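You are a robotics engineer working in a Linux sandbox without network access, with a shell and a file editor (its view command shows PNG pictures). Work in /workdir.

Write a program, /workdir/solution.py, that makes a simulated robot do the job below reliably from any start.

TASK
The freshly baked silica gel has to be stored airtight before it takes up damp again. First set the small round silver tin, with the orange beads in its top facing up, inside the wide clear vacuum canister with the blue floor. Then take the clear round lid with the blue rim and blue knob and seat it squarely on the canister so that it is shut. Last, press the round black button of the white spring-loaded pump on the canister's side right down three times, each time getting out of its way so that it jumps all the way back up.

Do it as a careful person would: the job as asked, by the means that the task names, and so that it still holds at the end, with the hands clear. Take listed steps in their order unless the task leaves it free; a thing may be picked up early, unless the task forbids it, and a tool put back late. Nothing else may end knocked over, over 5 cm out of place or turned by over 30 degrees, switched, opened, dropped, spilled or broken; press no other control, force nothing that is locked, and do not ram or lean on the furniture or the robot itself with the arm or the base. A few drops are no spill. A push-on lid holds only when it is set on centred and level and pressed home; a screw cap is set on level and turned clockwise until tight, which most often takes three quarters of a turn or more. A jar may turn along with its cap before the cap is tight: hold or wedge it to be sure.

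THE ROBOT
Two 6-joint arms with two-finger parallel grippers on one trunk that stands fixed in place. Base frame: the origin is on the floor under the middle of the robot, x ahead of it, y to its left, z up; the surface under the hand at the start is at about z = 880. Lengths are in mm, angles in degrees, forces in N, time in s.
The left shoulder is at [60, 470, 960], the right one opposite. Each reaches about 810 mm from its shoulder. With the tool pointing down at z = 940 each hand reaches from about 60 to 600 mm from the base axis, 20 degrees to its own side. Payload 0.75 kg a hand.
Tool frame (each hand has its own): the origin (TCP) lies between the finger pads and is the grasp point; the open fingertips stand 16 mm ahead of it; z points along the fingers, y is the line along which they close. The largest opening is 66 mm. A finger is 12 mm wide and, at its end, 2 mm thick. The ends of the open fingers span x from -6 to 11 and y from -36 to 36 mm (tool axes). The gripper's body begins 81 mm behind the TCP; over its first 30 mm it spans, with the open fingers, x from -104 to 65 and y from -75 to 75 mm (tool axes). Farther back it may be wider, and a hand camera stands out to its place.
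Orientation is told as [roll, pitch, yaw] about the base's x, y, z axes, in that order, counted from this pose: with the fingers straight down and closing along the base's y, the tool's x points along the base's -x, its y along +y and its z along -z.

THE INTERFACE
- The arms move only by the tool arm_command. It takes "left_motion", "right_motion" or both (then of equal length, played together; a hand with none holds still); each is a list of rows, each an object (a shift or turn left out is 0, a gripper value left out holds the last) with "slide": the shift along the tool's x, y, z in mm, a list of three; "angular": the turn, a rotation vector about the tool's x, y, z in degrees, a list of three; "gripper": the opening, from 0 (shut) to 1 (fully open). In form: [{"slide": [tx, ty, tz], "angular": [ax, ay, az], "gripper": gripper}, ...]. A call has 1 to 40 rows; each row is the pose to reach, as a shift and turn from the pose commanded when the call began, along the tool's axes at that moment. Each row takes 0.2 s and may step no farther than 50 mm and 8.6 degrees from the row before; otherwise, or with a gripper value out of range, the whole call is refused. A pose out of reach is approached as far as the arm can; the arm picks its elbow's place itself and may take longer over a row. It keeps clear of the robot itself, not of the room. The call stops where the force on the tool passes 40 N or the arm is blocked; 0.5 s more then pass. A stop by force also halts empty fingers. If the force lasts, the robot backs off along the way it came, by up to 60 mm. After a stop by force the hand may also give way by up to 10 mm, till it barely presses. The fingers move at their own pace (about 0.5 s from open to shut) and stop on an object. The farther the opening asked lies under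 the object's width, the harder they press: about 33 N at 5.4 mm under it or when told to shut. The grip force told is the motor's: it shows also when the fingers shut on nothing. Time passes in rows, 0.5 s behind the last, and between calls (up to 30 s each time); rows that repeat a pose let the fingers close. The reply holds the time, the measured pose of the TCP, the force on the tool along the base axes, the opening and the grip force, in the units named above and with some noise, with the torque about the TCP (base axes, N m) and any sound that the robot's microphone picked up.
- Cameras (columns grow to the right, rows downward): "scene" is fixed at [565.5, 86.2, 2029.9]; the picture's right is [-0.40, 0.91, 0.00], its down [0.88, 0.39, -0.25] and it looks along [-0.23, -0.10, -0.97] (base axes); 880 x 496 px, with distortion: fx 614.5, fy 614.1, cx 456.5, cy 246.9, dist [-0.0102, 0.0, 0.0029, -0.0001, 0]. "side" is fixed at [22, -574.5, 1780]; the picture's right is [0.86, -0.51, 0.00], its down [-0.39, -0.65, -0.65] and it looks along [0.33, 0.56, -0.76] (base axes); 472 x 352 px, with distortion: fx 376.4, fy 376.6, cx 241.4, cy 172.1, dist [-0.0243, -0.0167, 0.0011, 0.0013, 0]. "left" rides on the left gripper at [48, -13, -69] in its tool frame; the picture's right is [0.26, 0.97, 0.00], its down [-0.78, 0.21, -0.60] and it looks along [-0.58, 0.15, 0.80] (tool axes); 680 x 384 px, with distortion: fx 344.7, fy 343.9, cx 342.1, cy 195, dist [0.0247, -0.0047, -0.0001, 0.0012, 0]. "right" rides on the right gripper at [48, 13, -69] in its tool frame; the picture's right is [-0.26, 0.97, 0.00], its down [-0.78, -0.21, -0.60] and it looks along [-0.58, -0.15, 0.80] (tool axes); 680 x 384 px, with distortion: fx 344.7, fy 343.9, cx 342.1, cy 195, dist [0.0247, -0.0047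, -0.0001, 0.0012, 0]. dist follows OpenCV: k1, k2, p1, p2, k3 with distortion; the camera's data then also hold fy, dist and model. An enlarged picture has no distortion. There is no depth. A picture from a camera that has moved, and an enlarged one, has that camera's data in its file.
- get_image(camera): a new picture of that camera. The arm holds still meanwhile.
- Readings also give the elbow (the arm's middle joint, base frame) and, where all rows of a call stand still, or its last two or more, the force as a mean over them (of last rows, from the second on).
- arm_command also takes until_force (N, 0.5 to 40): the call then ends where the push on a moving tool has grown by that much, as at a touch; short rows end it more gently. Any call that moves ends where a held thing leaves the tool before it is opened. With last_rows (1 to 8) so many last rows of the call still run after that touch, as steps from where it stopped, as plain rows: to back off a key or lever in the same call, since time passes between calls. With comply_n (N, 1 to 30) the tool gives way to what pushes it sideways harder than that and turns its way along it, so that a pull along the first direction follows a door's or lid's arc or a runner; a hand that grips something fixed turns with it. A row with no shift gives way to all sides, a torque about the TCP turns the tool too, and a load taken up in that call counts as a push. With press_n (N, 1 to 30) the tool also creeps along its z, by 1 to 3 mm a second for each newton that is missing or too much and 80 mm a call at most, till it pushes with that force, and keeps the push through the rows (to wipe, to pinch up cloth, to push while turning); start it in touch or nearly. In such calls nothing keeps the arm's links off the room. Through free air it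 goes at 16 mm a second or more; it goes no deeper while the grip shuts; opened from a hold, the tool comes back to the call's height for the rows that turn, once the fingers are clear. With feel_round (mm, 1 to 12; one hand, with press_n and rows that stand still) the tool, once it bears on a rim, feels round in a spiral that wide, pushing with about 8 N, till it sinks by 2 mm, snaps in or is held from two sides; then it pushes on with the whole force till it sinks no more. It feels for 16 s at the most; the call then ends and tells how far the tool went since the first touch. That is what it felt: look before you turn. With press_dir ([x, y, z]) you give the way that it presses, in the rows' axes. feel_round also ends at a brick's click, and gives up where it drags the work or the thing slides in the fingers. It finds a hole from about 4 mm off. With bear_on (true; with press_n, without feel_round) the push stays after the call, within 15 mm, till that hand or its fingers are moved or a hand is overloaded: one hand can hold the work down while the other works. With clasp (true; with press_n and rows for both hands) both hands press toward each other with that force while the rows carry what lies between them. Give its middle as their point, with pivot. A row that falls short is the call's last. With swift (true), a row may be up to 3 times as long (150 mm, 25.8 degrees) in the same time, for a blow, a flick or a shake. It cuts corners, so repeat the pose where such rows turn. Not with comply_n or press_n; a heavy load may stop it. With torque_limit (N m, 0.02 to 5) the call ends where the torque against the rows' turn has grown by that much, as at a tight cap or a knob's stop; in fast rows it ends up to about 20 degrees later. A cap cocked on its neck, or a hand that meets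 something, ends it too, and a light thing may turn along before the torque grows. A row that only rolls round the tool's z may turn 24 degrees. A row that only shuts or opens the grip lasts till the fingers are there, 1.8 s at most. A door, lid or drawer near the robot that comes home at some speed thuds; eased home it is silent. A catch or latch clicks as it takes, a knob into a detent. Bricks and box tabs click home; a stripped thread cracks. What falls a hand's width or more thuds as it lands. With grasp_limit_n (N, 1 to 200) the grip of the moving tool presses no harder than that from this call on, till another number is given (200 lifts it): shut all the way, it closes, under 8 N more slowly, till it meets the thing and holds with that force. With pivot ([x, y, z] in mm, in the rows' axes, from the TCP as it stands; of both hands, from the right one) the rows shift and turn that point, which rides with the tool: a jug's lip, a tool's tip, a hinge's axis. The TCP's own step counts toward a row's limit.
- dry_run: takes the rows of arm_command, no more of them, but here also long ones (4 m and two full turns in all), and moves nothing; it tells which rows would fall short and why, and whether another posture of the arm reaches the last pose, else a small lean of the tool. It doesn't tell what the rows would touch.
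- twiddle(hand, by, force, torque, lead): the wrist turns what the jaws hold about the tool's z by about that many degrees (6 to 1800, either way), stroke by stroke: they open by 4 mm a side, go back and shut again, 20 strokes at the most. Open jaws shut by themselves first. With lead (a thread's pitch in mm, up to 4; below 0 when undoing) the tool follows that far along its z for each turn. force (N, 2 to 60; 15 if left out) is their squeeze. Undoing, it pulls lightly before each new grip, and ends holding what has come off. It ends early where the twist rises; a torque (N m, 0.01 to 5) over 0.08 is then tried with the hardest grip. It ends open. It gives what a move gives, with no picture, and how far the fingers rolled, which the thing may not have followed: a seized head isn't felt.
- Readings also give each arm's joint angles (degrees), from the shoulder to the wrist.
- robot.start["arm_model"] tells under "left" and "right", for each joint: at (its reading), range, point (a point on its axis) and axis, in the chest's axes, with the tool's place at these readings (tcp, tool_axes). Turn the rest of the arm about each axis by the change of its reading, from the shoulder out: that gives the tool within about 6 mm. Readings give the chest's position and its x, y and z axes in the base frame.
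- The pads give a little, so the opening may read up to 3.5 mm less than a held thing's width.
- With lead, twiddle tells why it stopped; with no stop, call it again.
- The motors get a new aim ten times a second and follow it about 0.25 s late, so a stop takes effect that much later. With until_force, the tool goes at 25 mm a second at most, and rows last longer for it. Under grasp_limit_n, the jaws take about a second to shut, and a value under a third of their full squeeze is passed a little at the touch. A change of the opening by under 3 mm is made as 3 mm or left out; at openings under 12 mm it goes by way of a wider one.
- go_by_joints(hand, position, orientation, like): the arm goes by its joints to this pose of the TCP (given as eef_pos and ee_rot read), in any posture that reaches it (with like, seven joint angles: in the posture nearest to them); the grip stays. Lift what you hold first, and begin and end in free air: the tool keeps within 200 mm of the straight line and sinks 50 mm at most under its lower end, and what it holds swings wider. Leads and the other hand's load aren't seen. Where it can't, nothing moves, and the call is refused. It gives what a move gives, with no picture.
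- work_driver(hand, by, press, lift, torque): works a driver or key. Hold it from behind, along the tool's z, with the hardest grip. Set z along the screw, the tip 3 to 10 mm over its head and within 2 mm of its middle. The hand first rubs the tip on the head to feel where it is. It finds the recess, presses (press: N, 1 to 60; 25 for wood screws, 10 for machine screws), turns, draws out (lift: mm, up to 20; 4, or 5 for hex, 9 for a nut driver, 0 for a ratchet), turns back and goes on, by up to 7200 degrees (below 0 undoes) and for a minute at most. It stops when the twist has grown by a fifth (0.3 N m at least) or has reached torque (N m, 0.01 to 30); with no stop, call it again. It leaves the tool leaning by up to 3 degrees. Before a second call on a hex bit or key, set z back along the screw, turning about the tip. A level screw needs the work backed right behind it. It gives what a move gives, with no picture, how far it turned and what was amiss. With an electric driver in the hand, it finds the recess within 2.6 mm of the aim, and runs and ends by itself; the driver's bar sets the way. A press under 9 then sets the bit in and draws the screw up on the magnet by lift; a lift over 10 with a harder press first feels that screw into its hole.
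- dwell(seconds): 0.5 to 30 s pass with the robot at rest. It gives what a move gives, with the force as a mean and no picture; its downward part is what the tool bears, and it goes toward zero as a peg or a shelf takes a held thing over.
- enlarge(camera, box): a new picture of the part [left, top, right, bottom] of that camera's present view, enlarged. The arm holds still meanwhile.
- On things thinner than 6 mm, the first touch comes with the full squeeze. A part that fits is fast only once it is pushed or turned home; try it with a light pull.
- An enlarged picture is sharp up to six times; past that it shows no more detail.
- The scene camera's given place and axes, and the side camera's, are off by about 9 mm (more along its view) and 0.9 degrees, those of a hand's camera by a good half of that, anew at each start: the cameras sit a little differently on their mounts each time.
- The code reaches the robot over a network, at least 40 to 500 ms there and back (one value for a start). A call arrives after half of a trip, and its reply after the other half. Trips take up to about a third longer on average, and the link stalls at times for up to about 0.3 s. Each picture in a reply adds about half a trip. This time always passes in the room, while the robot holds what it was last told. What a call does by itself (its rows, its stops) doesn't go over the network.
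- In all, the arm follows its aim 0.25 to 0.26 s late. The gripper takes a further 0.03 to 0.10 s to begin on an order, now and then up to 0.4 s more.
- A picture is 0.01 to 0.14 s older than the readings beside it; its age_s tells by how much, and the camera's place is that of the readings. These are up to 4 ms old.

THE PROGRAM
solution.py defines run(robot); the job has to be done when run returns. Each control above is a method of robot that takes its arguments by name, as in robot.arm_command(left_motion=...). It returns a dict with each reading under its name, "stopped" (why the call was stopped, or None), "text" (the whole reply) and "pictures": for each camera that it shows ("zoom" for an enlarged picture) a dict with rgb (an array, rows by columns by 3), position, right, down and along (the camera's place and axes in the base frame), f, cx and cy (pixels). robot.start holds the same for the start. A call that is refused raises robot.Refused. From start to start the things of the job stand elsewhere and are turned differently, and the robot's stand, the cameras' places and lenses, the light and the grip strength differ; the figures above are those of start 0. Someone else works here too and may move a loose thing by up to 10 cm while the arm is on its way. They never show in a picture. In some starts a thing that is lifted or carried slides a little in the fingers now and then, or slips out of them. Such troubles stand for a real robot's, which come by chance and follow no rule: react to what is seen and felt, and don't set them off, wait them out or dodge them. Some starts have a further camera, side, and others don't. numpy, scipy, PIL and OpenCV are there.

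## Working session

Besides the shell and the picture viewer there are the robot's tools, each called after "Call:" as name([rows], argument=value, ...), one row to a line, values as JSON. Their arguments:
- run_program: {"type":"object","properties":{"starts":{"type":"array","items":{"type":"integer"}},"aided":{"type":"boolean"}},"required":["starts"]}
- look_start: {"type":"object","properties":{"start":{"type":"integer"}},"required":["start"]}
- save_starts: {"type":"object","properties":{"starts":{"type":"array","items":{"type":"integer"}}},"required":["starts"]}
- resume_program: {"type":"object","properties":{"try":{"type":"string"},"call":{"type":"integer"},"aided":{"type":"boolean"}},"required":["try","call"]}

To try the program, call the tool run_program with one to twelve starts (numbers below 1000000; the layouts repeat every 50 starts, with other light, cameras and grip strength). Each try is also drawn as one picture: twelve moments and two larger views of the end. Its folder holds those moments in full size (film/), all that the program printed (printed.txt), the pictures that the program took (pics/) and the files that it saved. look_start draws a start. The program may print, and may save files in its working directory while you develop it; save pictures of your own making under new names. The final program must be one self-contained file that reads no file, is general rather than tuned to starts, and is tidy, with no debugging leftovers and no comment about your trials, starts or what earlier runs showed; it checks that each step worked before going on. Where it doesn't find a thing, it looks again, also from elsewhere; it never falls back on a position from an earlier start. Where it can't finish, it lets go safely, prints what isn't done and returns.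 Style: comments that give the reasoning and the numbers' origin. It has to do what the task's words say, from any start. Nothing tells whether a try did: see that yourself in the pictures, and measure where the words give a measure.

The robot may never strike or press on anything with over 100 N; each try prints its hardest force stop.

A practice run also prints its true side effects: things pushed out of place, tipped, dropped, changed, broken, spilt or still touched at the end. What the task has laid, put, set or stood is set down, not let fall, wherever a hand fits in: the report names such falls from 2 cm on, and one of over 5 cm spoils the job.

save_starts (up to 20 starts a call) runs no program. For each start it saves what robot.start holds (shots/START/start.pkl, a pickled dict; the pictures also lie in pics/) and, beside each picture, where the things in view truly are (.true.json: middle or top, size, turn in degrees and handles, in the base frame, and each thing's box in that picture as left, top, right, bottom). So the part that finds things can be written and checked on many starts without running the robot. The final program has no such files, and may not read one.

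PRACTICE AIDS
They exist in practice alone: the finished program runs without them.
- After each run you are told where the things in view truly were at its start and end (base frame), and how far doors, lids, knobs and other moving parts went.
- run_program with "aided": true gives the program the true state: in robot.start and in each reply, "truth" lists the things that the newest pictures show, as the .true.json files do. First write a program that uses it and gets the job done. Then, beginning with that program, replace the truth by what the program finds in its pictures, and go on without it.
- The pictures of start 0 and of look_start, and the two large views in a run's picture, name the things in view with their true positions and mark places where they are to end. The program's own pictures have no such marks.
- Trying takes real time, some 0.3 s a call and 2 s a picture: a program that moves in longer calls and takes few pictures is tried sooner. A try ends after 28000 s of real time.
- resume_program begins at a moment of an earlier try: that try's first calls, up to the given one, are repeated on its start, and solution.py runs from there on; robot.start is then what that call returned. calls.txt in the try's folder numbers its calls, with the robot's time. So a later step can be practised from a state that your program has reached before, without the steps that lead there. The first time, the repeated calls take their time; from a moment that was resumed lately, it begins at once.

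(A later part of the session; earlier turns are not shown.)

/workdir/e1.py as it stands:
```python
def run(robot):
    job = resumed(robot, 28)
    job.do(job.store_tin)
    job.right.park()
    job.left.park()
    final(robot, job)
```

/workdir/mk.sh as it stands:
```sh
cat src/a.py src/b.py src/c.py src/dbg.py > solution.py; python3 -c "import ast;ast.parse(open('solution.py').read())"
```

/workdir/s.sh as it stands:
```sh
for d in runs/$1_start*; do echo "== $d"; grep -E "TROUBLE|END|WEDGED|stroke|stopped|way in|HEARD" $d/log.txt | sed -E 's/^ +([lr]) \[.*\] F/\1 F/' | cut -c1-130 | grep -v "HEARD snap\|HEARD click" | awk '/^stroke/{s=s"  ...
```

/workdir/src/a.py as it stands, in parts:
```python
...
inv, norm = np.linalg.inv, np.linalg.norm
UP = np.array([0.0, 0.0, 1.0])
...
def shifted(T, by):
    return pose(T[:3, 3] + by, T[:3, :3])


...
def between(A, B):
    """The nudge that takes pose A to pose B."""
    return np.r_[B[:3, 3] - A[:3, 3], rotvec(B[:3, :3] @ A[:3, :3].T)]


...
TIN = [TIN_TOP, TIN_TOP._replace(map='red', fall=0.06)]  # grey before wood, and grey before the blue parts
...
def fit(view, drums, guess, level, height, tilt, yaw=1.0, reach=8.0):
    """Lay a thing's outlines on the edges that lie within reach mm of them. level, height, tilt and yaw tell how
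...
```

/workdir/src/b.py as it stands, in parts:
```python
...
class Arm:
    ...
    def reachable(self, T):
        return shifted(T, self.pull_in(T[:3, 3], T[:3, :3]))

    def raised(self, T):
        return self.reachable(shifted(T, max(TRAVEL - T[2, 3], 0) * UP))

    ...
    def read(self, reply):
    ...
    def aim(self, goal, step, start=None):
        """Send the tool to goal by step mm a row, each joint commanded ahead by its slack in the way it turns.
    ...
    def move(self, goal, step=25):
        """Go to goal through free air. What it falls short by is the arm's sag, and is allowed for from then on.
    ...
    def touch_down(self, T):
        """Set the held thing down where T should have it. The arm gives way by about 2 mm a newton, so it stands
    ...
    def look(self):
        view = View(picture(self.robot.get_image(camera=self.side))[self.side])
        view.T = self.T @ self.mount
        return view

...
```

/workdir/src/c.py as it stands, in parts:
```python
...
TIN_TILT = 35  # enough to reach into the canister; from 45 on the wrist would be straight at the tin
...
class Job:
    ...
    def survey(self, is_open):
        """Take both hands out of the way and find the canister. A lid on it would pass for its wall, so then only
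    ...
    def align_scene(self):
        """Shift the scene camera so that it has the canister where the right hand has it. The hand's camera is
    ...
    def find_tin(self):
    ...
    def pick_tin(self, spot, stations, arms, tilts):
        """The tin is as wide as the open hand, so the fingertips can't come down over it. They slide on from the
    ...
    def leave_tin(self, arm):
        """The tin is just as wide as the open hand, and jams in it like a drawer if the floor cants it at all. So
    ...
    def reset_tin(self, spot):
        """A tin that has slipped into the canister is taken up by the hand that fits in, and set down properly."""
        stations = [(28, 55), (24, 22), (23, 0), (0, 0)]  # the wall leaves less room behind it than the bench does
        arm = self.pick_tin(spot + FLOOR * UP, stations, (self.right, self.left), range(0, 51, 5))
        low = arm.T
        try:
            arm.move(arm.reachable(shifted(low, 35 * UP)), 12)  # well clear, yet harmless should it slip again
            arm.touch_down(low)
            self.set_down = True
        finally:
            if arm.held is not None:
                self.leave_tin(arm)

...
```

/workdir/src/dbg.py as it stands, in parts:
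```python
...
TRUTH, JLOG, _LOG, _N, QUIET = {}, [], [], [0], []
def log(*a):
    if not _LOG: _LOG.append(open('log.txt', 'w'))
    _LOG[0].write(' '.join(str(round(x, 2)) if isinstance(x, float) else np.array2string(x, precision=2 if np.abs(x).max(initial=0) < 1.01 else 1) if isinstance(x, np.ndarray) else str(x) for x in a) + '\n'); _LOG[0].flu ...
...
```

```bash
cd /workdir && for r in 025_start3 026_start3 027_start3 031_start25 035_start25; do echo == $r; ls runs/$r | grep -v fit_ | tr '\n' ' '; echo; cat runs/$r/printed.txt; done; cut -c1-200 runs/027_start3/log.txt | sed -n 1,60p
```

```text
== 025_start3
calls.txt end.jpg film film.png jlog.pkl log.txt pics printed.txt solution.py 
the tin isn't where it was; looking again
what the right hand held has slipped out; looking again
what the right hand held has slipped out; looking again
what the right hand held has slipped out; looking again
== 026_start3
calls.txt end.jpg film film.png jlog.pkl log.txt pics printed.txt solution.py 
the tin has slipped into the canister; it is taken up and set down properly
the right hand has no room to take the tin; looking again
the tin has slipped into the canister; it is taken up and set down properly
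the right hand has no room to take the tin; looking again
== 027_start3
calls.txt end.jpg film film.png jlog.pkl log.txt pics printed.txt solution.py 
the tin has slipped into the canister; it is taken up and set down properly
what the left hand held has slipped out; looking again
the tin has slipped into the canister; it is taken up and set down properly
== 031_start25
calls.txt film film.png jlog.pkl log.txt pics printed.txt solution.py 
Traceback (most recent call last):
  File "solution.py", line 1063, in run
    arm.move(shifted(T, 15 * UP), 12)
    ~~~~~~~~^^^^^^^^^^^^^^^^^^^^^^^^^
  File "solution.py", line 493, in move
    whole = self.aim(goal, step) or self.aim(goal, step / 2)
            ~~~~~~~~^^^^^^^^^^^^
  File "solution.py", line 488, in aim
    return self.send(commands[1:] + commands[-1:])
           ~~~~~~~~~^^^^^^^^^^^^^^^^^^^^^^^^^^^^^^
  File "solution.py", line 468, in send
    raise Trouble(f'what the {self.side} hand held has slipped out')
<run_path>.Trouble: what the right hand held has slipped out
== 035_start25
calls.txt end.jpg film film.png jlog.pkl log.txt pics printed.txt solution.py 
what the left hand held has slipped out; looking again
the canister has been moved; looking again
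the canister has been moved; looking again
the canister has been moved; looking again
the canister has been moved; looking again
what the left hand held has slipped out; looking again
sighting [ 556.5 -101.   880. ] 0.9499499
  fit1 pump S [502.8  50.1 877.6] [ 0.    0.   -0.35] [1. 1.] true [490.0, 60.0, 886.0]
  fit2 plate S [502.6  50.1 879.3] [-0.34  0.18 -0.15] [0.5 1.  1. ] true [490.0, 60.0, 886.0]
  fit3 can S [502.3  49.8 878.1] [-0.28  0.3  -0.27] [0.81 0.48 1.   1.  ] true [490.0, 60.0, 886.0]
  r [ 385  -88 1125] err [-1.6  0.3 -3. ] [-1.4 -0.6 -0.1] sag [0 0 0] F [-17 -21 -16] w 66.0  
right mount [-0.1  1.4 -5.4 -0.1  0.1  0.1] 0.89
  fit4 can H [473.6  74.9 885.7] [2.8 1.9 2.5] [0.65 0.38 0.92 0.62] true [490.0, 60.0, 886.0]
bare 0 82
shift [-13.3   8.8   1.9] level [489.1  58.5 881.5]
sighting [490.   42.5 880. ] 1.0
left swing 0.0 tilt 10 merit 20.0
  l [ 441   91 1085] err [  0.8  -1.7 -11.1] [1.6 0.8 0.2] sag [0 0 0] F [-19  19 -13] w 66.0  
  l [ 460   72 1016] err [-0.1  1.5 -5.1] [ 0.2  0.2 -0.2] sag [-1  2 11] F [ 5 -5  7] w 66.0  
left mount [-4.9  3.4  3.  -0.6 -0.6  1.1] 0.94
  fit5 tin H [493.   43.5 892.8] [-4.4 -1.9 -0.2] [0.   0.54] true [494.0, 52.0, 897.0] 0
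  l [471  69 976] err [-1.2  0.8  2.3] [-0.3 -0.  -0.2] sag [-1  0 16] F [ 20 -21   6] w 66.0  
  fit6 tin H [493.8  45.1 892.4] [-4.7 -1.8 -0.2] [0.   0.47] true [494.0, 52.0, 897.0] 0
  l [477  64 938] err [-0.8  1.6  0.9] [-0.  -0.2  0.1] sag [ 0 -1 14] F [ 2 -3  5] w 66.0  
  fit7 tin H [494.5  47.4 892. ] [-4.7 -1.6 -0.2] [0.   0.47] true [494.0, 52.0, 897.0] 0
  l [480  64 916] err [-0.2  0.2 -0.6] [ 0.1 -0.  -0. ] sag [ 1 -2 13] F [ 1 -2  6] w 66.0  
  fit8 tin H [495.3  48.6 890.8] [-4.9 -1.2 -0.2] [0.   0.42] true [494.0, 52.0, 897.0] 0
  l [497  49 916] err [ 0.4 -0.3 -0.3] [ 0.1  0.1 -0.1] sag [ 1 -2 14] F [-22  19  -4] w 66.0  
  fit9 tin H [499.3  44.9 890.8] [-4.6 -1.  -0.2] [0.   0.46] true [500.0, 49.0, 897.0] 0
  l [497  49 916] err [ 1.1 -0.7 -0.2] [ 0.1  0.1 -0. ] sag [ 1 -2 14] F [-3  1  4] w 64.8  
bare 0 82
  l [498  48 931] err [ 2.  -0.7  6.5] [-0.6 -0.4  0.1] sag [ 1 -2 14] F [-2  3 -1] w 0.0 stopped in row 3 (left hand): the held thing left the tool; the comman 
TROUBLE what the left hand held has slipped out
  r [ 290 -475 1160] err [-4.8 -5.1  8.9] [ 1.7 -0.6 -0.3] sag [2 0 3] F [11  0  8] w 66.0  
  l [500  47 938] err [ 0.  -0.3  0.3] [-0.1 -0.1 -0. ] sag [ 1 -2 14] F [0 1 0] w 66.0  
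  l [ 461   83 1085] err [-0.2 -1.4 15.4] [-1.7 -1.   0.2] sag [ 1 -2 14] F [-20  17 -14] w 66.0  
  l [ 290  475 1160] err [-2.   2.3 -1.7] [-1.2 -0.5 -0.2] sag [ 1 -1 -1] F [11 -1  8] w 66.0  
sighting [546.  -90.5 880. ] 0.96028006
  fit10 pump S [489.3  58.8 879. ] [ 0.   -0.   -0.33] [1. 1.] true [490.0, 60.0, 886.0]
  fit11 plate S [489.2  58.9 881.1] [-0.33  0.18 -0.17] [0.5 1.  1. ] true [490.0, 60.0, 886.0]
  fit12 can S [489.1  58.6 880.1] [-0.28  0.3  -0.27] [0.81 0.48 1.   1.  ] true [490.0, 60.0, 886.0]
sighting [493.5  46.  880. ] 1.0
left swing 0.0 tilt 10 merit 20.0
  l [ 444   94 1085] err [ 3.2 -2.7 -2. ] [1.8 0.9 0.3] sag [ 3 -3  0] F [-6  8 -3] w 66.0  
  l [ 463   75 1016] err [-0.2 -0.7 -8.3] [0.3 0.6 0. ] sag [0 0 2] F [ 4 -4  5] w 66.0  
  fit13 tin H [495.5  46.2 891.3] [-4.6 -1.5 -0.1] [0.   0.57] true [496.0, 55.0, 897.0] 0
  l [474  72 974] err [0.2 0.6 7.3] [-0.6 -0.5 -0. ] sag [ 0  0 11] F [ 20 -20   5] w 66.0  
  fit14 tin H [495.7  48.  891.9] [-4.8 -1.4 -0.1] [0.   0.53] true [496.0, 55.0, 897.0] 0
  l [480  67 937] err [-0.6  0.4  1. ] [-0.1  0.  -0.2] sag [0 0 3] F [ 1 -1  6] w 66.0  
  fit15 tin H [496.4  50.5 891.3] [-4.9 -1.1 -0.1] [0.   0.51] true [496.0, 55.0, 897.0] 0
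  l [482  67 915] err [-0.9 -0.5 -0.1] [ 0.1 -0.1 -0.2] sag [ 1 -1  2] F [ 2 -3  5] w 66.0  
  fit16 tin H [496.9  52.2 891. ] [-4.7 -1.  -0.1] [0.   0.56] true [496.0, 55.0, 897.0] 0
  l [499  52 916] err [ 1.2 -0.9  0.2] [-0.2 -0.1  0. ] sag [2 0 2] F [-21  18  -4] w 66.0  
  fit17 tin H [501.2  48.3 890.7] [-4.5 -0.8 -0.1] [0.  0.5] true [501.0, 52.0, 897.0] 0
  l [499  52 916] err [ 1.5 -0.5  0.3] [-0.   0.1  0.1] sag [0 1 2] F [-4  4  2] w 64.8  
bare 0 82
  l [500  52 932] err [0.5 0.7 5.4] [-0.1 -0.1  0.3] sag [0 1 2] F [ 12 -13   1] w 64.8  
  l [500  52 903] err [ 2.1 -1.1 12.9] [-1.  -1.1 -0. ] sag [ 0  0 -3] F [12 -9 21] w 64.8  
  l [502  51 916] err [-0.2  0.   0.2] [ 0.   0.  -0.1] sag [ 0  0 -3] F [ 2 -1 12] w 64.8  
  l [502  51 916] err [-0.7  0.4 -6.5] [ 0.4  0.4 -0.2] sag [ 0  0 -3] F [ 2 -1  5] w 66.0  
  l [494  58 899] err [ 1.5 -1.8  6.9] [-0.8 -0.8  0.3] sag [ 0  0 -3] F [ 19 -19   6] w 66.0  
  l [494  58 931] err [-0.4  0.5 -2. ] [ 0.2  0.1 -0.2] sag [ 0  0 -3] F [-4  4 -8] w 66.0  
  fit18 tin H [500.2  49.2 880.3] [3.6 7.6 0. ] [0.1  0.35] true [502.0, 52.0, 897.0] 0
  l [ 462   87 1085] err [-0.1  0.1 -1.6] [0.1 0.1 0.1] sag [ 0  0 -1] F [-22  19 -13] w 66.0  
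  l [ 290  475 1160] err [-3.5  3.  -0.3] [-1.3 -0.4 -0.2] sag [0 0 0] F [10 -1  6] w 66.0  
sighting [546.  -90.5 880. ] 0.94607705
```

```bash
cd /workdir && python3 - <<'EOF'
p='src/c.py'; s=open(p).read()
s=s.replace("""            arm.move(arm.reachable(shifted(low, 35 * UP)), 12)  # well clear, yet harmless should it slip again
""","""            arm.move(arm.raised(low), 12)
            arm.move(arm.reachable(shifted(low, 20 * UP)), 12)
""")
open(p,'w').write(s)
p='src/b.py'; s=open(p).read()
s=s.replace("""        whole = self.aim(goal, step) or self.aim(goal, step / 2)
        short = between(self.T, goal)
        if not whole or norm(short[:3]) > 30:
""","""        way = between(self.T, goal)[:3]
        whole = self.aim(goal, step) or self.aim(goal, step / 2)
        short = between(self.T, goal)
        if not whole or norm(short[:3]) > (30 if short[:3] @ way > 0 else 50):
""")
open(p,'w').write(s)
EOF
cat src/a.py src/b.py src/c.py src/dbg.py src/exphead.py e1.py > solution.py
```

```text
(no output)
```

Call:
resume_program(try="runs/039_start78", call=48, aided=true)

```text
start 78: the program ran to its end; ended at 153 s after 39 calls; force stops 0; side effects: fresh gel was dropped, not set down; silica gel tin was let fall 8 cm into its place; picture: runs/042_start78/film.png
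truly, at the start (base frame, mm): silica gel tin middle [502.0, -318.0, 891.0], turned -105.0 degrees; vacuum canister inside top [540.0, 60.0, 886.0], turned 0.0 degrees; canister lid middle [500.0, 350.0, 898.0], turned 90.0 degrees; vacuum canister middle [540.0, 37.0, 922.0], turned 0.0 degrees; vacuum pump middle [490.0, -90.0, 1014.0], slid to -0.0 (shut 0.0, open 45.0); glue dauber middle [660.0, -480.0, 928.0], turned -90.0 degrees
truly, at the end (base frame, mm): silica gel tin middle [565.0, 63.0, 897.0], turned -73.0 degrees; vacuum canister inside top [540.0, 60.0, 886.0], turned 0.0 degrees; canister lid middle [500.0, 350.0, 898.0], turned 90.0 degrees; vacuum canister middle [540.0, 37.0, 922.0], turned 0.0 degrees; vacuum pump middle [490.0, -90.0, 1014.0], slid to -0.0 (shut 0.0, open 45.0); glue dauber middle [660.0, -480.0, 928.0], turned -90.0 degrees
truly, parts that move: vacuum pump slides from 0 (shut) to 45 (open) mm: -0 at the start, -0 to -0 on the way, -0 at the end; air valve slides from 0 (shut) to 2 (open) mm: -0 at the start, -0 to -0 on the way, -0 at the end; assembly bench drawer three slides from 0 (shut) to 380 (open) mm: 0 at the start, 0 to 0 on the way, 0 at the end; assembly bench drawer two slides from 0 (shut) to 380 (open) mm: 0 at the start, 0 to 0 on the way, 0 at the end
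the tin isn't where it was; looking again
```

```bash
cd /workdir && grep -v "^  fit\|sighting" runs/042_start78/log.txt | cut -c1-150 | sed -n 14,32p; echo; for f in $(grep -l "slipped out" runs/*/log.txt); do echo "== $f"; grep -B4 "TROUBLE what the" $f | grep -v "^  fit\|^bare\|^way in\|^--" | sed -E 's/err (\[[^]]*\]) \[[^]]*\] sag \[[^]]*\]/\1/' | cut -c1-120; done
```

```text
  l [ 505  103 1085] err [  1.   -1.4 -11. ] [ 1.   0.9 -0. ] sag [0 0 1] F [-21  18 -12] w 66.0  
  l [536  76 968] err [-1.8  3.5 -2.9] [0.2 0.2 0.1] sag [-1  2 12] F [-1 -1  5] w 66.0  
  l [543  81 937] err [-0.6 -0.  -1.8] [ 0.3 -0.1  0. ] sag [ 1 -2 15] F [ 2 -2  5] w 66.0  
  l [544  81 914] err [0.7 0.5 2.2] [ 0.  -0.   0.1] sag [ 1 -2 16] F [ 3 -4  5] w 66.0  
  l [564  68 914] err [-0.  -0.5 -1.8] [-0.2 -0.2  0.1] sag [ 1 -2 14] F [-24  20  -5] w 66.0  
  l [564  68 914] err [ 0.6 -1.  -1.5] [-0.3 -0.3  0.1] sag [ 1 -2 16] F [-14  11   0] w 64.4  
  l [ 513  109 1085] err [ 3.7 -2.4  7.1] [-0.4 -0.4 -0.1] sag [ 1 -2 16] F [ 5 -4 -3] w 64.4  
  l [564  67 933] err [-3.9  2.  -7.3] [ 0.5  0.5 -0.2] sag [-3  1  9] F [-20  16  -2] w 64.4  
  l [565  67 899] err [ 1.3 -1.1 13.6] [-0.6 -0.9 -0.1] sag [ 1 -1 16] F [ 14 -13  18] w 64.4  
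  l [566  66 912] err [ 0.1 -0.2  0.1] [ 0.1 -0.1  0. ] sag [ 1 -1 16] F [-5  4  4] w 64.4  
  l [566  66 912] err [-0.2  0.1  0. ] [0.1 0.  0. ] sag [ 1 -1 16] F [-10   9  -4] w 66.0  
  l [558  71 902] err [0.5 0.7 0.3] [0.2 0.2 0.1] sag [ 1 -1 16] F [ 26 -21   1] w 66.0  
  l [558  71 936] err [ 0.8 -2.2  3.5] [-0.2 -0.2 -0.3] sag [ 1 -1 16] F [-3  2 -7] w 66.0  
  l [558  71 936] err [ 0.6 -1.7  7. ] [-0.2 -0.3 -0.3] sag [ 0  1 13] F [-4  4 -6] w 0.0  
  l [ 516  104 1085] err [ 1.1 -2.6  0. ] [0.  0.2 0.3] sag [ 0  1 13] F [ 2 -1 -8] w 0.0  
  l [ 290  475 1160] err [ 0.1  3.6 11.8] [-1.2 -0.9  0.1] sag [-1  3 13] F [10  0  8] w 0.0  
  l [ 290  475 1160] err [ 0.   3.6 11.9] [-1.2 -0.8  0.1] sag [-1  0  1] F [-2  0 -1] w 66.0  
END [565.0, 63.0, 897.0] 0 [540.0, 60.0, 886.0] [500.0, 350.0, 898.0] 0

== runs/016_start30/log.txt
  l [547 305 911] [ 0.4  1.4 -0.3] F [-12   5   4] w 66.0  
  l [547 305 911] [1.4 1.6 0.2] F [-9  5  3] w 39.0  
  l [ 549  306 1085] [  0.5   2.4 -87. ] F [-4  2 -4] w 0.0 stopped in row 5 (left hand): the held thing left the tool; 
TROUBLE what the left hand held has slipped out
== runs/016_start5/log.txt
valve [ 553. -142.  880.] 0.97132635
  l [ 473   32 1080] [  0.5   0.2 -11.4] F [-6  6 -6] w 0.0 stopped in row 21 (left hand): the held thing left the tool;
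TROUBLE what the left hand held has slipped out
== runs/016_start8/log.txt
  r [ 495 -358  920] [ 0.6 -0.3 -0.6] F [-6 -1  4] w 64.3  
  r [ 495 -359 1085] [  1.1  -1.  -31.1] F [-3 -1 -3] w 0.0 stopped in row 8 (right hand): the held thing left the tool;
TROUBLE what the right hand held has slipped out
== runs/025_start3/log.txt
  r [ 381 -317  913] [-0.5  2.4  0.3] F [-6 -5  2] w 64.5  
  r [ 380 -314 1085] [  0.8  -1.  -75.8] F [-2 -1 -1] w 0.0 stopped in row 6 (right hand): the held thing left the tool;
TROUBLE what the right hand held has slipped out
  r [ 384 -316  913] [ 0.   0.7 -0.6] F [-10  -7   1] w 63.9  
  r [ 384 -315 1085] [ -0.5   1.2 -61.8] F [ 3 -1  0] w 0.0 stopped in row 6 (right hand): the held thing left the tool;
TROUBLE what the right hand held has slipped out
  r [ 481   46 1025] [ 2.  -1.9 -1.1] F [-20 -22  -8] w 63.9  
  r [489  57 990] [ 0.5  0.7 -1.5] F [14 15  6] w 0.0 stopped in row 5 (right hand): the held thing left the tool; the c
  r [ 481   46 1025] [-1.  -0.5  7.9] F [ 8 10 -4] w 0.0  
TROUBLE what the right hand held has slipped out
== runs/027_start3/log.txt
  l [497  49 916] [ 1.1 -0.7 -0.2] F [-3  1  4] w 64.8  
  l [498  48 931] [ 2.  -0.7  6.5] F [-2  3 -1] w 0.0 stopped in row 3 (left hand): the held thing left the tool; the co
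TROUBLE what the left hand held has slipped out
== runs/028_start14/log.txt
  l [497 291 913] [ 0.2  0.4 -0.6] F [-12   7   0] w 66.0  
  l [497 291 913] [ 0.6 -0.5 -0.3] F [-12   5   1] w 39.0  
  l [ 498  291 1085] [  0.3  -1.9 -85.8] F [ 3 -2  4] w 0.0 stopped in row 5 (left hand): the held thing left the tool; 
TROUBLE what the left hand held has slipped out
  l [497 292 913] [ 1.   0.7 -0. ] F [-12   7   1] w 66.0  
  l [497 292 913] [ 2.2 -0.4  0.1] F [-12   5   0] w 39.0  
  l [ 499  292 1085] [ -1.   -0.3 -85.5] F [-6  3 -3] w 0.0 stopped in row 5 (left hand): the held thing left the tool; 
TROUBLE what the left hand held has slipped out
== runs/028_start21/log.txt
  r [ 426 -197  902] [ 2.7 -2.2 -0.7] F [-4 -5  3] w 64.3  
  r [ 429 -199 1085] [  0.3   2.2 -88.6] F [4 4 4] w 0.0 stopped in row 6 (right hand): the held thing left the tool; th
TROUBLE what the right hand held has slipped out
== runs/028_start29/log.txt
  l [447 300 914] [-1.  -1.1 -0.5] F [-12   6   2] w 66.0  
  l [447 300 914] [ 0.2 -1.4 -0.4] F [-12   7   0] w 39.2  
  l [ 447  299 1085] [  0.5  -0.3 -65.3] F [-1  1 -2] w 0.0 stopped in row 6 (left hand): the held thing left the tool; 
TROUBLE what the left hand held has slipped out
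== runs/028_start31/log.txt
  l [502 251 913] [-1.  -0.6 -1.1] F [-12   4   5] w 66.0  
  l [502 251 913] [ 0.8 -0.5 -0.2] F [-10   2   2] w 39.0  
  l [ 503  250 1085] [   0.3   -0.5 -109.9] F [-4  2 -1] w 0.0 stopped in row 4 (left hand): the held thing left the too
TROUBLE what the left hand held has slipped out
== runs/035_start25/log.txt
  l [497 302 912] [-0.1 -0.7 -0.2] F [-12   6   2] w 66.0  
  l [497 302 912] [ 1.3 -1.4  0.4] F [-9  4  2] w 39.1  
  l [ 498  300 1085] [ -0.5  -2.  -62.3] F [-3  1 -2] w 0.0 stopped in row 6 (left hand): the held thing left the tool; 
TROUBLE what the left hand held has slipped out
  l [512 302 912] [-0.7 -0.4 -1.5] F [-13   5   2] w 65.6  
  l [512 302 912] [ 0.9 -0.7 -1. ] F [-9  2  3] w 38.8  
  l [ 513  301 1085] [  2.7   0.3 -68.4] F [ 7 -4  5] w 0.0 stopped in row 6 (left hand): the held thing left the tool; 
TROUBLE what the left hand held has slipped out
== runs/038_start31/log.txt
  r [ 517 -277  907] [ 1.6  0.4 -1. ] F [-10  -3   2] w 64.5  
  r [ 519 -276 1085] [  1.8  -1.2 -72.5] F [-3  0 -2] w 0.0 stopped in row 6 (right hand): the held thing left the tool;
TROUBLE what the right hand held has slipped out
== runs/039_start39/log.txt
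  l [446 295 918] [-0.1  0.2 -1.1] F [-12   7   2] w 65.9  
  l [446 295 918] [ 0.3 -0.6 -1. ] F [-10   7   0] w 38.9  
  l [ 447  294 1085] [  2.    0.5 -46.9] F [ 0  0 -1] w 0.0 stopped in row 7 (left hand): the held thing left the tool; 
TROUBLE what the left hand held has slipped out
== runs/039_start78/log.txt
  r [ 500 -324  909] [0.  1.1 0.5] F [-12  -2   1] w 64.0  
  r [ 500 -323 1085] [  0.2   1.1 -81.8] F [-2  1 -1] w 0.0 stopped in row 5 (right hand): the held thing left the tool;
TROUBLE what the right hand held has slipped out
  r [ 510 -333 1085] [-0.4  0.1 -2.3] F [ 1  1 -9] w 63.7  
  r [ 542   54 1085] [ 0.3  3.3 -9.8] F [-19 -25  -9] w 63.4  
  r [ 555   70 1029] [ 0.9 -2.1 -4.1] F [-4 -6 -3] w 0.0 stopped in row 6 (right hand): the held thing left the tool; th
TROUBLE what the right hand held has slipped out
```

```bash
cd /workdir && grep -h "^TIN_HEIGHT\|^TIN_GRIP" runs/016_start8/solution.py runs/025_start3/solution.py runs/028_start21/solution.py runs/038_start31/solution.py | cut -c1-110
cat > e2.py <<'EOF'
def run(robot):
    global TIN_HEIGHT, TIN_PAST
    TIN_HEIGHT, TIN_PAST = 7, 5
    job = Job(robot); arm = job.right
    job.survey(True); job.align_scene()
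    def seat(tag):
        T, found = fit(arm.look(), TIN, arm.T @ arm.held, 3, 3, 3, reach=8)
        log('SEAT', tag, between(arm.T @ arm.held, T), found, 'w', arm.width, 'true tilt', TRUTH['silica gel tin'].get('tilt'))
    for k in range(6):
        try:
            job.survey(True)
            spot = job.find_tin()
            job.pick_tin(spot, [(88, 104), (58, 54), (53, 27), (51, 0), (27, 0), (0, 0)], [arm], [TIN_TILT])
            low = arm.T
            seat('taken')
            arm.move(arm.raised(low), 20); seat('lifted')
            arm.move(arm.reachable(shifted(arm.T, [0, -150, 0])), 25); seat('carried')
            arm.move(arm.raised(low), 25)
            arm.move(shifted(low, 20 * UP), 12); seat('lowered')
            arm.touch_down(low)
            job.leave_tin(arm)
        except Trouble as e:
            log('TROUBLE', e)
EOF
cat src/a.py src/b.py src/c.py src/dbg.py src/exphead.py e2.py > solution.py
```

```text
TIN_GRIP = pose([-2.8, 0, -16])  # from the middle of the fingertips to the TCP
TIN_GRIP = pose([-2.8, 0, -16])  # from the middle of the fingertips to the TCP
TIN_HEIGHT = 13  # of the fingertips' middle on the tin's side
TIN_GRIP = pose([-2.8, 0, -16])  # from the middle of the fingertips to the TCP
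TIN_HEIGHT, TIN_PAST = 9, 3  # the fingertips' middle grips this high on the tin's side, and this far past its
TIN_GRIP = pose([-2.8, 0, -16])  # from the middle of the fingertips to the TCP
TIN_HEIGHT, TIN_PAST = 11, 2  # the fingertips' middle grips this high on the tin's side, and this far past it
```

Call:
run_program(starts=[78,3,31,25], aided=true)

```text
start 78: the program ran to its end; ended at 271 s after 169 calls; force stops 0; side effects: none; picture: runs/043_start78/film.png
truly, at the start (base frame, mm): silica gel tin middle [502.0, -318.0, 891.0], turned -105.0 degrees; vacuum canister inside top [540.0, 60.0, 886.0], turned 0.0 degrees; canister lid middle [500.0, 350.0, 898.0], turned 90.0 degrees; vacuum canister middle [540.0, 37.0, 922.0], turned 0.0 degrees; vacuum pump middle [490.0, -90.0, 1014.0], slid to -0.0 (shut 0.0, open 45.0); glue dauber middle [660.0, -480.0, 928.0], turned -90.0 degrees
truly, at the end (base frame, mm): silica gel tin middle [452.0, -343.0, 891.0], turned -104.0 degrees; vacuum canister inside top [540.0, 60.0, 886.0], turned 0.0 degrees; canister lid middle [500.0, 350.0, 898.0], turned 90.0 degrees; vacuum canister middle [540.0, 37.0, 922.0], turned 0.0 degrees; vacuum pump middle [490.0, -90.0, 1014.0], slid to -0.0 (shut 0.0, open 45.0); spiral vase middle [670.0, -350.0, 940.0], turned -43.0 degrees; assembly bench drawer three middle [535.0, -184.0, 764.0], slid to 0.0 (shut 0.0, open 380.0); glue dauber middle [660.0, -480.0, 928.0], turned -90.0 degrees; printed gear middle [673.0, -232.0, 893.0], turned -35.0 degrees; printed gear middle [673.0, -170.0, 893.0], turned 75.0 degrees; air valve middle [595.0, -90.0, 922.0], slid to -0.0 (shut 0.0, open 2.0); glue tin middle [660.0, -570.0, 885.0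], turned 90.0 degrees; printed gear middle [736.0, -235.0, 893.0], turned 105.0 degrees; parts tray middle [705.0, -170.0, 889.0], turned -90.0 degrees; spiral vase middle [770.0, -340.0, 940.0], turned -77.0 degrees; printed gear middle [673.0, -108.0, 893.0], turned 162.0 degrees
truly, parts that move: vacuum pump slides from 0 (shut) to 45 (open) mm: -0 at the start, -0 to -0 on the way, -0 at the end; air valve slides from 0 (shut) to 2 (open) mm: -0 at the start, -0 to -0 on the way, -0 at the end; assembly bench drawer three slides from 0 (shut) to 380 (open) mm: 0 at the start, 0 to 0 on the way, 0 at the end; assembly bench drawer four slides from 0 (shut) to 380 (open) mm: 0 at the start, 0 to 0 on the way, 0 at the end

start 3: the program ran to its end; ended at 228 s after 168 calls; force stops 0; side effects: fresh gel was dropped, not set down; silica gel tin was let fall 6 cm into its place; picture: runs/043_start3/film.png
truly, at the start (base frame, mm): silica gel tin middle [352.0, -226.0, 891.0], turned 165.0 degrees; vacuum canister inside top [490.0, 60.0, 886.0], turned 0.0 degrees; canister lid middle [450.0, 350.0, 898.0], turned 90.0 degrees; vacuum canister middle [490.0, 37.0, 922.0], turned 0.0 degrees; vacuum pump middle [440.0, -90.0, 1014.0], slid to -0.0 (shut 0.0, open 45.0); air valve middle [545.0, -90.0, 922.0], slid to -0.0 (shut 0.0, open 2.0)
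truly, at the end (base frame, mm): silica gel tin middle [404.0, -268.0, 891.0], turned 155.0 degrees; vacuum canister inside top [490.0, 60.0, 886.0], turned 0.0 degrees; canister lid middle [450.0, 350.0, 898.0], turned 90.0 degrees; vacuum canister middle [490.0, 37.0, 922.0], turned 0.0 degrees; vacuum pump middle [440.0, -90.0, 1014.0], slid to -0.0 (shut 0.0, open 45.0); air valve middle [545.0, -90.0, 922.0], slid to -0.0 (shut 0.0, open 2.0); spiral vase middle [620.0, -350.0, 940.0], turned -43.0 degrees; printed gear middle [623.0, -232.0, 893.0], turned -35.0 degrees; printed gear middle [623.0, -170.0, 893.0], turned 75.0 degrees; printed gear middle [623.0, -108.0, 893.0], turned 162.0 degrees; parts tray middle [655.0, -170.0, 889.0], turned -90.0 degrees; glue dauber middle [610.0, -480.0, 928.0], turned -90.0 degrees; printed gear middle [686.0, -235.0, 893.0], turned 105.0 degrees; printed gear middle [687.0, -170.0, 893.0], turned -78.0 degrees; spiral vase middle [720.0, -340.0, 940.0], turned -77.0 degrees; printed gear middle [688.0, -109.0, 893.0], turned 28.0 degrees
truly, parts that move: vacuum pump slides from 0 (shut) to 45 (open) mm: -0 at the start, -0 to -0 on the way, -0 at the end; air valve slides from 0 (shut) to 2 (open) mm: -0 at the start, -0 to -0 on the way, -0 at the end; assembly bench drawer three slides from 0 (shut) to 380 (open) mm: 0 at the start, 0 to 0 on the way, 0 at the end

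start 31: the program ran to its end; ended at 272 s after 181 calls; force stops 0; side effects: none; picture: runs/043_start31/film.png
truly, at the start (base frame, mm): silica gel tin middle [522.0, -276.0, 891.0], turned -128.0 degrees; vacuum canister inside top [540.0, -40.0, 886.0], turned 0.0 degrees; canister lid middle [500.0, 250.0, 898.0], turned 90.0 degrees; vacuum canister middle [540.0, -63.0, 922.0], turned 0.0 degrees; vacuum pump middle [490.0, -190.0, 1014.0], slid to -0.0 (shut 0.0, open 45.0); air valve middle [595.0, -190.0, 922.0], slid to -0.0 (shut 0.0, open 2.0)
truly, at the end (base frame, mm): silica gel tin middle [605.0, -322.0, 891.0], turned -131.0 degrees; vacuum canister inside top [540.0, -40.0, 886.0], turned 0.0 degrees; canister lid middle [500.0, 250.0, 898.0], turned 90.0 degrees; vacuum canister middle [540.0, -63.0, 922.0], turned 0.0 degrees; vacuum pump middle [490.0, -190.0, 1014.0], slid to -0.0 (shut 0.0, open 45.0); printed gear middle [676.0, -331.0, 893.0], turned -34.0 degrees; printed gear middle [675.0, -270.0, 893.0], turned 76.0 degrees; parts tray middle [708.0, -269.0, 889.0], turned -89.0 degrees; air valve middle [595.0, -190.0, 922.0], slid to -0.0 (shut 0.0, open 2.0); spiral vase middle [670.0, -450.0, 940.0], turned -43.0 degrees; printed gear middle [675.0, -207.0, 893.0], turned 163.0 degrees; printed gear middle [739.0, -334.0, 893.0], turned 106.0 degrees; printed gear middle [740.0, -269.0, 893.0], turned -77.0 degrees; printed gear middle [740.0, -207.0, 893.0], turned 29.0 degrees; spiral vase middle [770.0, -440.0, 940.0], turned -77.0 degrees; parts tray middle [835.0, -310.0, 892.0], turned -90.0 degrees
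truly, parts that move: vacuum pump slides from 0 (shut) to 45 (open) mm: -0 at the start, -0 to -0 on the way, -0 at the end; air valve slides from 0 (shut) to 2 (open) mm: -0 at the start, -0 to -0 on the way, -0 at the end; assembly bench drawer three slides from 0 (shut) to 380 (open) mm: 0 at the start, 0 to 0 on the way, 0 at the end

start 25: the program ran to its end; ended at 208 s after 155 calls; force stops 0; side effects: fresh gel was dropped, not set down; silica gel tin was let fall 5 cm into its place; picture: runs/043_start25/film.png
truly, at the start (base frame, mm): silica gel tin middle [438.0, -249.0, 891.0], turned 134.0 degrees; vacuum canister inside top [540.0, 10.0, 886.0], turned 0.0 degrees; canister lid middle [500.0, 300.0, 898.0], turned 90.0 degrees; vacuum canister middle [540.0, -13.0, 922.0], turned 0.0 degrees; vacuum pump middle [490.0, -140.0, 1014.0], slid to -0.0 (shut 0.0, open 45.0); air valve middle [595.0, -140.0, 922.0], slid to -0.0 (shut 0.0, open 2.0)
truly, at the end (base frame, mm): silica gel tin middle [454.0, -229.0, 891.0], turned 131.0 degrees; vacuum canister inside top [540.0, 10.0, 886.0], turned 0.0 degrees; canister lid middle [500.0, 300.0, 898.0], turned 90.0 degrees; vacuum canister middle [540.0, -13.0, 922.0], turned 0.0 degrees; vacuum pump middle [490.0, -140.0, 1014.0], slid to -0.0 (shut 0.0, open 45.0); air valve middle [595.0, -140.0, 922.0], slid to -0.0 (shut 0.0, open 2.0); printed gear middle [673.0, -220.0, 893.0], turned 75.0 degrees; printed gear middle [673.0, -282.0, 893.0], turned -35.0 degrees; printed gear middle [673.0, -158.0, 893.0], turned 162.0 degrees; parts tray middle [705.0, -220.0, 889.0], turned -90.0 degrees; spiral vase middle [670.0, -400.0, 940.0], turned -43.0 degrees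; printed gear middle [737.0, -220.0, 893.0], turned -78.0 degrees; printed gear middle [736.0, -285.0, 893.0], turned 105.0 degrees; printed gear middle [738.0, -159.0, 893.0], turned 28.0 degrees; spiral vase middle [770.0, -390.0, 940.0], turned -77.0 degrees; glue dauber middle [660.0, -530.0, 928.0], turned -90.0 degrees
truly, parts that move: vacuum pump slides from 0 (shut) to 45 (open) mm: -0 at the start, -0 to -0 on the way, -0 at the end; air valve slides from 0 (shut) to 2 (open) mm: -0 at the start, -0 to -0 on the way, -0 at the end; assembly bench drawer three slides from 0 (shut) to 380 (open) mm: 0 at the start, 0 to 0 on the way, 0 at the end
```

```bash
cd /workdir && for s in 78 3 31 25; do echo == $s; grep -E "SEAT|TROUBLE|WEDGED|left the tool|HEARD" runs/043_start$s/log.txt | sed -E 's/err (\[[^]]*\]) \[[^]]*\] sag \[[^]]*\]/\1/' | cut -c1-130; done
```

```text
== 78
TROUBLE the tin isn't where it was
SEAT taken [-0.15 -0.31  0.18 -0.19  0.21  0.  ] [0.57 0.  ] w 63.7 true tilt 0
SEAT lifted [-0.5  1.2 -0.9  0.5  1.9  0. ] [0.11 0.15] w 63.7 true tilt 1
SEAT carried [-0.5 -0.3 -0.4  1.8  2.9  0. ] [0.07 0.15] w 63.7 true tilt 1
SEAT lowered [ 0.17 -0.1   0.01 -0.37 -0.02 -0.  ] [0.54 0.  ] w 63.7 true tilt 1
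SEAT taken [-0.25  0.27 -0.72 -0.22  0.23  0.  ] [0.6 0. ] w 63.7 true tilt 0
  r [ 431 -356 1085] [  0.1   1.8 -93.7] F [0 2 0] w 0.0 stopped in row 5 (right hand): the held thing left the tool; the comma 
TROUBLE what the right hand held has slipped out
SEAT taken [-0.9  1.2  0.4 -0.2  0.3  0. ] [0.61 0.  ] w 63.7 true tilt 0
SEAT lifted [ 0.6 -0.3 -1.  -2.6  0.6  0. ] [0.12 0.12] w 63.7 true tilt 1
SEAT carried [ 0.4  1.  -3.2 -1.7  4.2  0. ] [0.21 0.08] w 63.7 true tilt 1
SEAT lowered [-0.8  1.2 -2.  -0.1 -0.3 -0. ] [0.57 0.  ] w 63.7 true tilt 0
SEAT taken [ 1.8  1.1 -1.5  1.6  1.1  0. ] [0.22 0.15] w 63.7 true tilt 0
SEAT lifted [-0.7 -0.3 -4.  -2.1  5.2  0. ] [0.12 0.15] w 63.7 true tilt 1
SEAT carried [-0.8  2.5 -0.8  3.   2.7  0. ] [0.12 0.1 ] w 63.7 true tilt 1
SEAT lowered [ 0.7 -0.7 -2.5  0.1 -1.6 -0. ] [0.57 0.  ] w 63.7 true tilt 1
SEAT taken [ 0.18  0.51 -0.09 -0.21  0.15  0.  ] [0.57 0.  ] w 63.7 true tilt 0
SEAT lifted [-3.2  2.  -3.5 -3.4  5.2  0. ] [0.24 0.08] w 63.7 true tilt 1
SEAT carried [ 0.1  2.6 -2.3  1.1  3.5  0. ] [0.15 0.1 ] w 63.7 true tilt 1
SEAT lowered [ 0.4   0.42 -0.15 -0.19  0.17 -0.  ] [0.54 0.  ] w 63.7 true tilt 1
== 3
SEAT taken [-1.2  0.8  0.4 -0.   0.3  0. ] [0.54 0.  ] w 63.9 true tilt 0
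SEAT lifted [-0.1  1.4 -1.7 -1.3  1.1  0. ] [0.12 0.15] w 63.9 true tilt 1
SEAT carried [-1.6  2.4 -1.1  0.4  2.4  0. ] [0.18 0.12] w 63.9 true tilt 2
SEAT lowered [-1.1  1.1  0.4  0.5  0.6  0. ] [0.43 0.07] w 63.9 true tilt 0
SEAT taken [-0.8  1.4  0.3 -0.   0.2  0. ] [0.57 0.  ] w 63.9 true tilt 0
SEAT lifted [-0.3  1.9 -1.7 -1.4  1.3  0. ] [0.11 0.14] w 63.9 true tilt 1
SEAT carried [-0.4  1.7 -1.   2.3  4.3  0. ] [0.14 0.17] w 63.9 true tilt 2
SEAT lowered [-0.9  1.9 -3.7  1.2 -0.6 -0. ] [0.58 0.  ] w 63.9 true tilt 1
SEAT taken [-0.83  0.51  0.09 -0.17  0.28  0.  ] [0.61 0.  ] w 63.9 true tilt 0
SEAT lifted [-4.4  2.7 -0.   1.4  3.5  0. ] [0.15 0.14] w 63.9 true tilt 1
SEAT carried [-1.5  1.8 -1.4 -0.1  2.5  0. ] [0.19 0.12] w 63.9 true tilt 2
SEAT lowered [-1.9  0.7  0.5  0.1  0.5  0. ] [0.33 0.15] w 63.9 true tilt 0
TROUBLE the tin isn't where it was
SEAT taken [-0.6  1.7  0.2  0.1  0.   0. ] [0.68 0.  ] w 64.8 true tilt 0
SEAT lifted [-1.7  2.9 -0.9  0.2  2.2  0. ] [0.18 0.14] w 64.8 true tilt 1
SEAT carried [ 2.1  0.6 -2.  -2.6 -0.  -0. ] [0.29 0.14] w 64.8 true tilt 2
SEAT lowered [ 0.4  2.1 -0.8 -0.5  0.2 -0. ] [0.68 0.  ] w 64.2 true tilt 1
SEAT taken [-0.1  1.2 -0.   0.   0.1  0. ] [0.61 0.  ] w 64.5 true tilt 0
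  r [ 403 -271 1085] [ -0.6  -0.3 -59.5] F [1 3 1] w 0.0 stopped in row 7 (right hand): the held thing left the tool; the comma 
TROUBLE what the right hand held has slipped out
== 31
TROUBLE the tin isn't where it was
SEAT taken [ 0.3  1.1  0.   0.8  0.3 -0. ] [0.17 0.12] w 64.5 true tilt 0
SEAT lifted [-0.5  2.4  0.6  2.7  0.7 -0. ] [0.24 0.11] w 64.5 true tilt 1
SEAT carried [-1.9  1.8 -0.7  0.5  3.   0. ] [0.24 0.1 ] w 64.5 true tilt 1
SEAT lowered [ 2.2 -0.4  1.1  0.1 -3.3 -0. ] [0.49 0.  ] w 64.0 true tilt 0
SEAT taken [-1.3 -0.9  4.6  5.  -2.3  0. ] [0.11 0.14] w 63.7 true tilt 0
SEAT lifted [ 1.2 -0.2 -1.8 -0.5  2.5 -0. ] [0.18 0.07] w 63.7 true tilt 0
SEAT carried [-0.9  5.2 -2.4 -1.1  1.8  0. ] [0.11 0.1 ] w 63.7 true tilt 1
SEAT lowered [ 2.2 -3.1 -3.5 -0.2  5.5  0. ] [0.12 0.17] w 63.7 true tilt 0
SEAT taken [-0.17  0.51  0.23 -0.02  0.3   0.  ] [0.25 0.14] w 63.7 true tilt 0
SEAT lifted [ 1.3 -0.2 -2.7 -1.6  2.1  0. ] [0.26 0.1 ] w 63.7 true tilt 0
SEAT carried [-1.9  0.5 -5.2  0.3  0.5 -0. ] [0.38 0.08] w 63.7 true tilt 3
SEAT lowered [ 1.6 -0.7 -1.8 -1.8  6.   0. ] [0.18 0.08] w 63.7 true tilt 2
SEAT taken [ 0.6 -3.1 -1.2 -4.7  0.6 -0. ] [0.12 0.1 ] w 64.0 true tilt 0
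SEAT lifted [-0.1  2.1 -1.7  1.8  2.8  0. ] [0.21 0.14] w 64.0 true tilt 1
SEAT carried [-2.2 -1.2 -0.6 -3.2  2.1  0. ] [0.17 0.1 ] w 64.0 true tilt 1
SEAT lowered [ 1.3  0.1 -4.3  0.2 -1.2 -0. ] [0.53 0.  ] w 63.7 true tilt 1
SEAT taken [ 0.08 -0.4   0.41 -0.3   0.17 -0.  ] [0.4 0. ] w 63.7 true tilt 0
SEAT lifted [-0.1  1.6 -1.2  1.8  2.9  0. ] [0.18 0.12] w 63.7 true tilt 0
SEAT carried [ 0.3 -0.4 -1.6 -0.7  2.7  0. ] [0.11 0.14] w 63.7 true tilt 0
SEAT lowered [ 0.49 -0.78  0.15 -0.7   0.23 -0.  ] [0.5 0. ] w 63.7 true tilt 0
== 25
SEAT taken [ 0.36  0.53  0.    0.06  0.17 -0.  ] [0.6 0. ] w 64.3 true tilt 0
  r [ 434 -238 1085] [  1.8  -0.2 -92.2] F [-2 -1  0] w 0.0 stopped in row 6 (right hand): the held thing left the tool; the comma
TROUBLE what the right hand held has slipped out
SEAT taken [ 0.36 -0.67  0.42 -0.43  0.09 -0.  ] [0.65 0.  ] w 64.3 true tilt 0
  r [ 437 -243 1085] [  2.3  -0.7 -65.7] F [2 0 0] w 0.0 stopped in row 7 (right hand): the held thing left the tool; the comma 
TROUBLE what the right hand held has slipped out
SEAT taken [-0.4  2.3 -1.4  1.2  2.5 -0. ] [0.24 0.14] w 63.6 true tilt 0
  r [ 441 -238 1085] [  1.   -0.8 -67.8] F [2 0 0] w 0.0 stopped in row 7 (right hand): the held thing left the tool; the comma 
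TROUBLE what the right hand held has slipped out
SEAT taken [-0.5  1.1 -1.4  0.7  2.4 -0. ] [0.22 0.14] w 63.6 true tilt 0
SEAT lifted [-0.7  1.1 -1.5  0.2  2.1 -0. ] [0.15 0.15] w 63.6 true tilt 1
SEAT carried [ 3.2 -2.7  4.2 -2.   0.5 -0. ] [0.15 0.07] w 63.6 true tilt 3
SEAT lowered [ 0.8 -1.5  3.4 -0.4  0.5 -0. ] [0.07 0.17] w 63.6 true tilt 1
SEAT taken [ 0.52 -0.32  0.43 -0.35  0.04 -0.  ] [0.6 0. ] w 63.6 true tilt 0
SEAT lifted [-0.4  0.9 -0.9 -0.1  1.7 -0. ] [0.14 0.15] w 63.6 true tilt 1
SEAT carried [-1.3  1.3 -0.4  0.5  2.3 -0. ] [0.14 0.17] w 63.6 true tilt 2
SEAT lowered [-0.4  0.7 -0.6  0.1  2.2 -0. ] [0.19 0.17] w 63.6 true tilt 0
SEAT taken [ 0.49 -0.37  0.18 -0.14  0.04 -0.  ] [0.61 0.  ] w 63.6 true tilt 0
  r [ 455 -225 1085] [ -0.2   0.5 -91.1] F [ 0 -1  0] w 0.0 stopped in row 6 (right hand): the held thing left the tool; the comma
TROUBLE what the right hand held has slipped out
```

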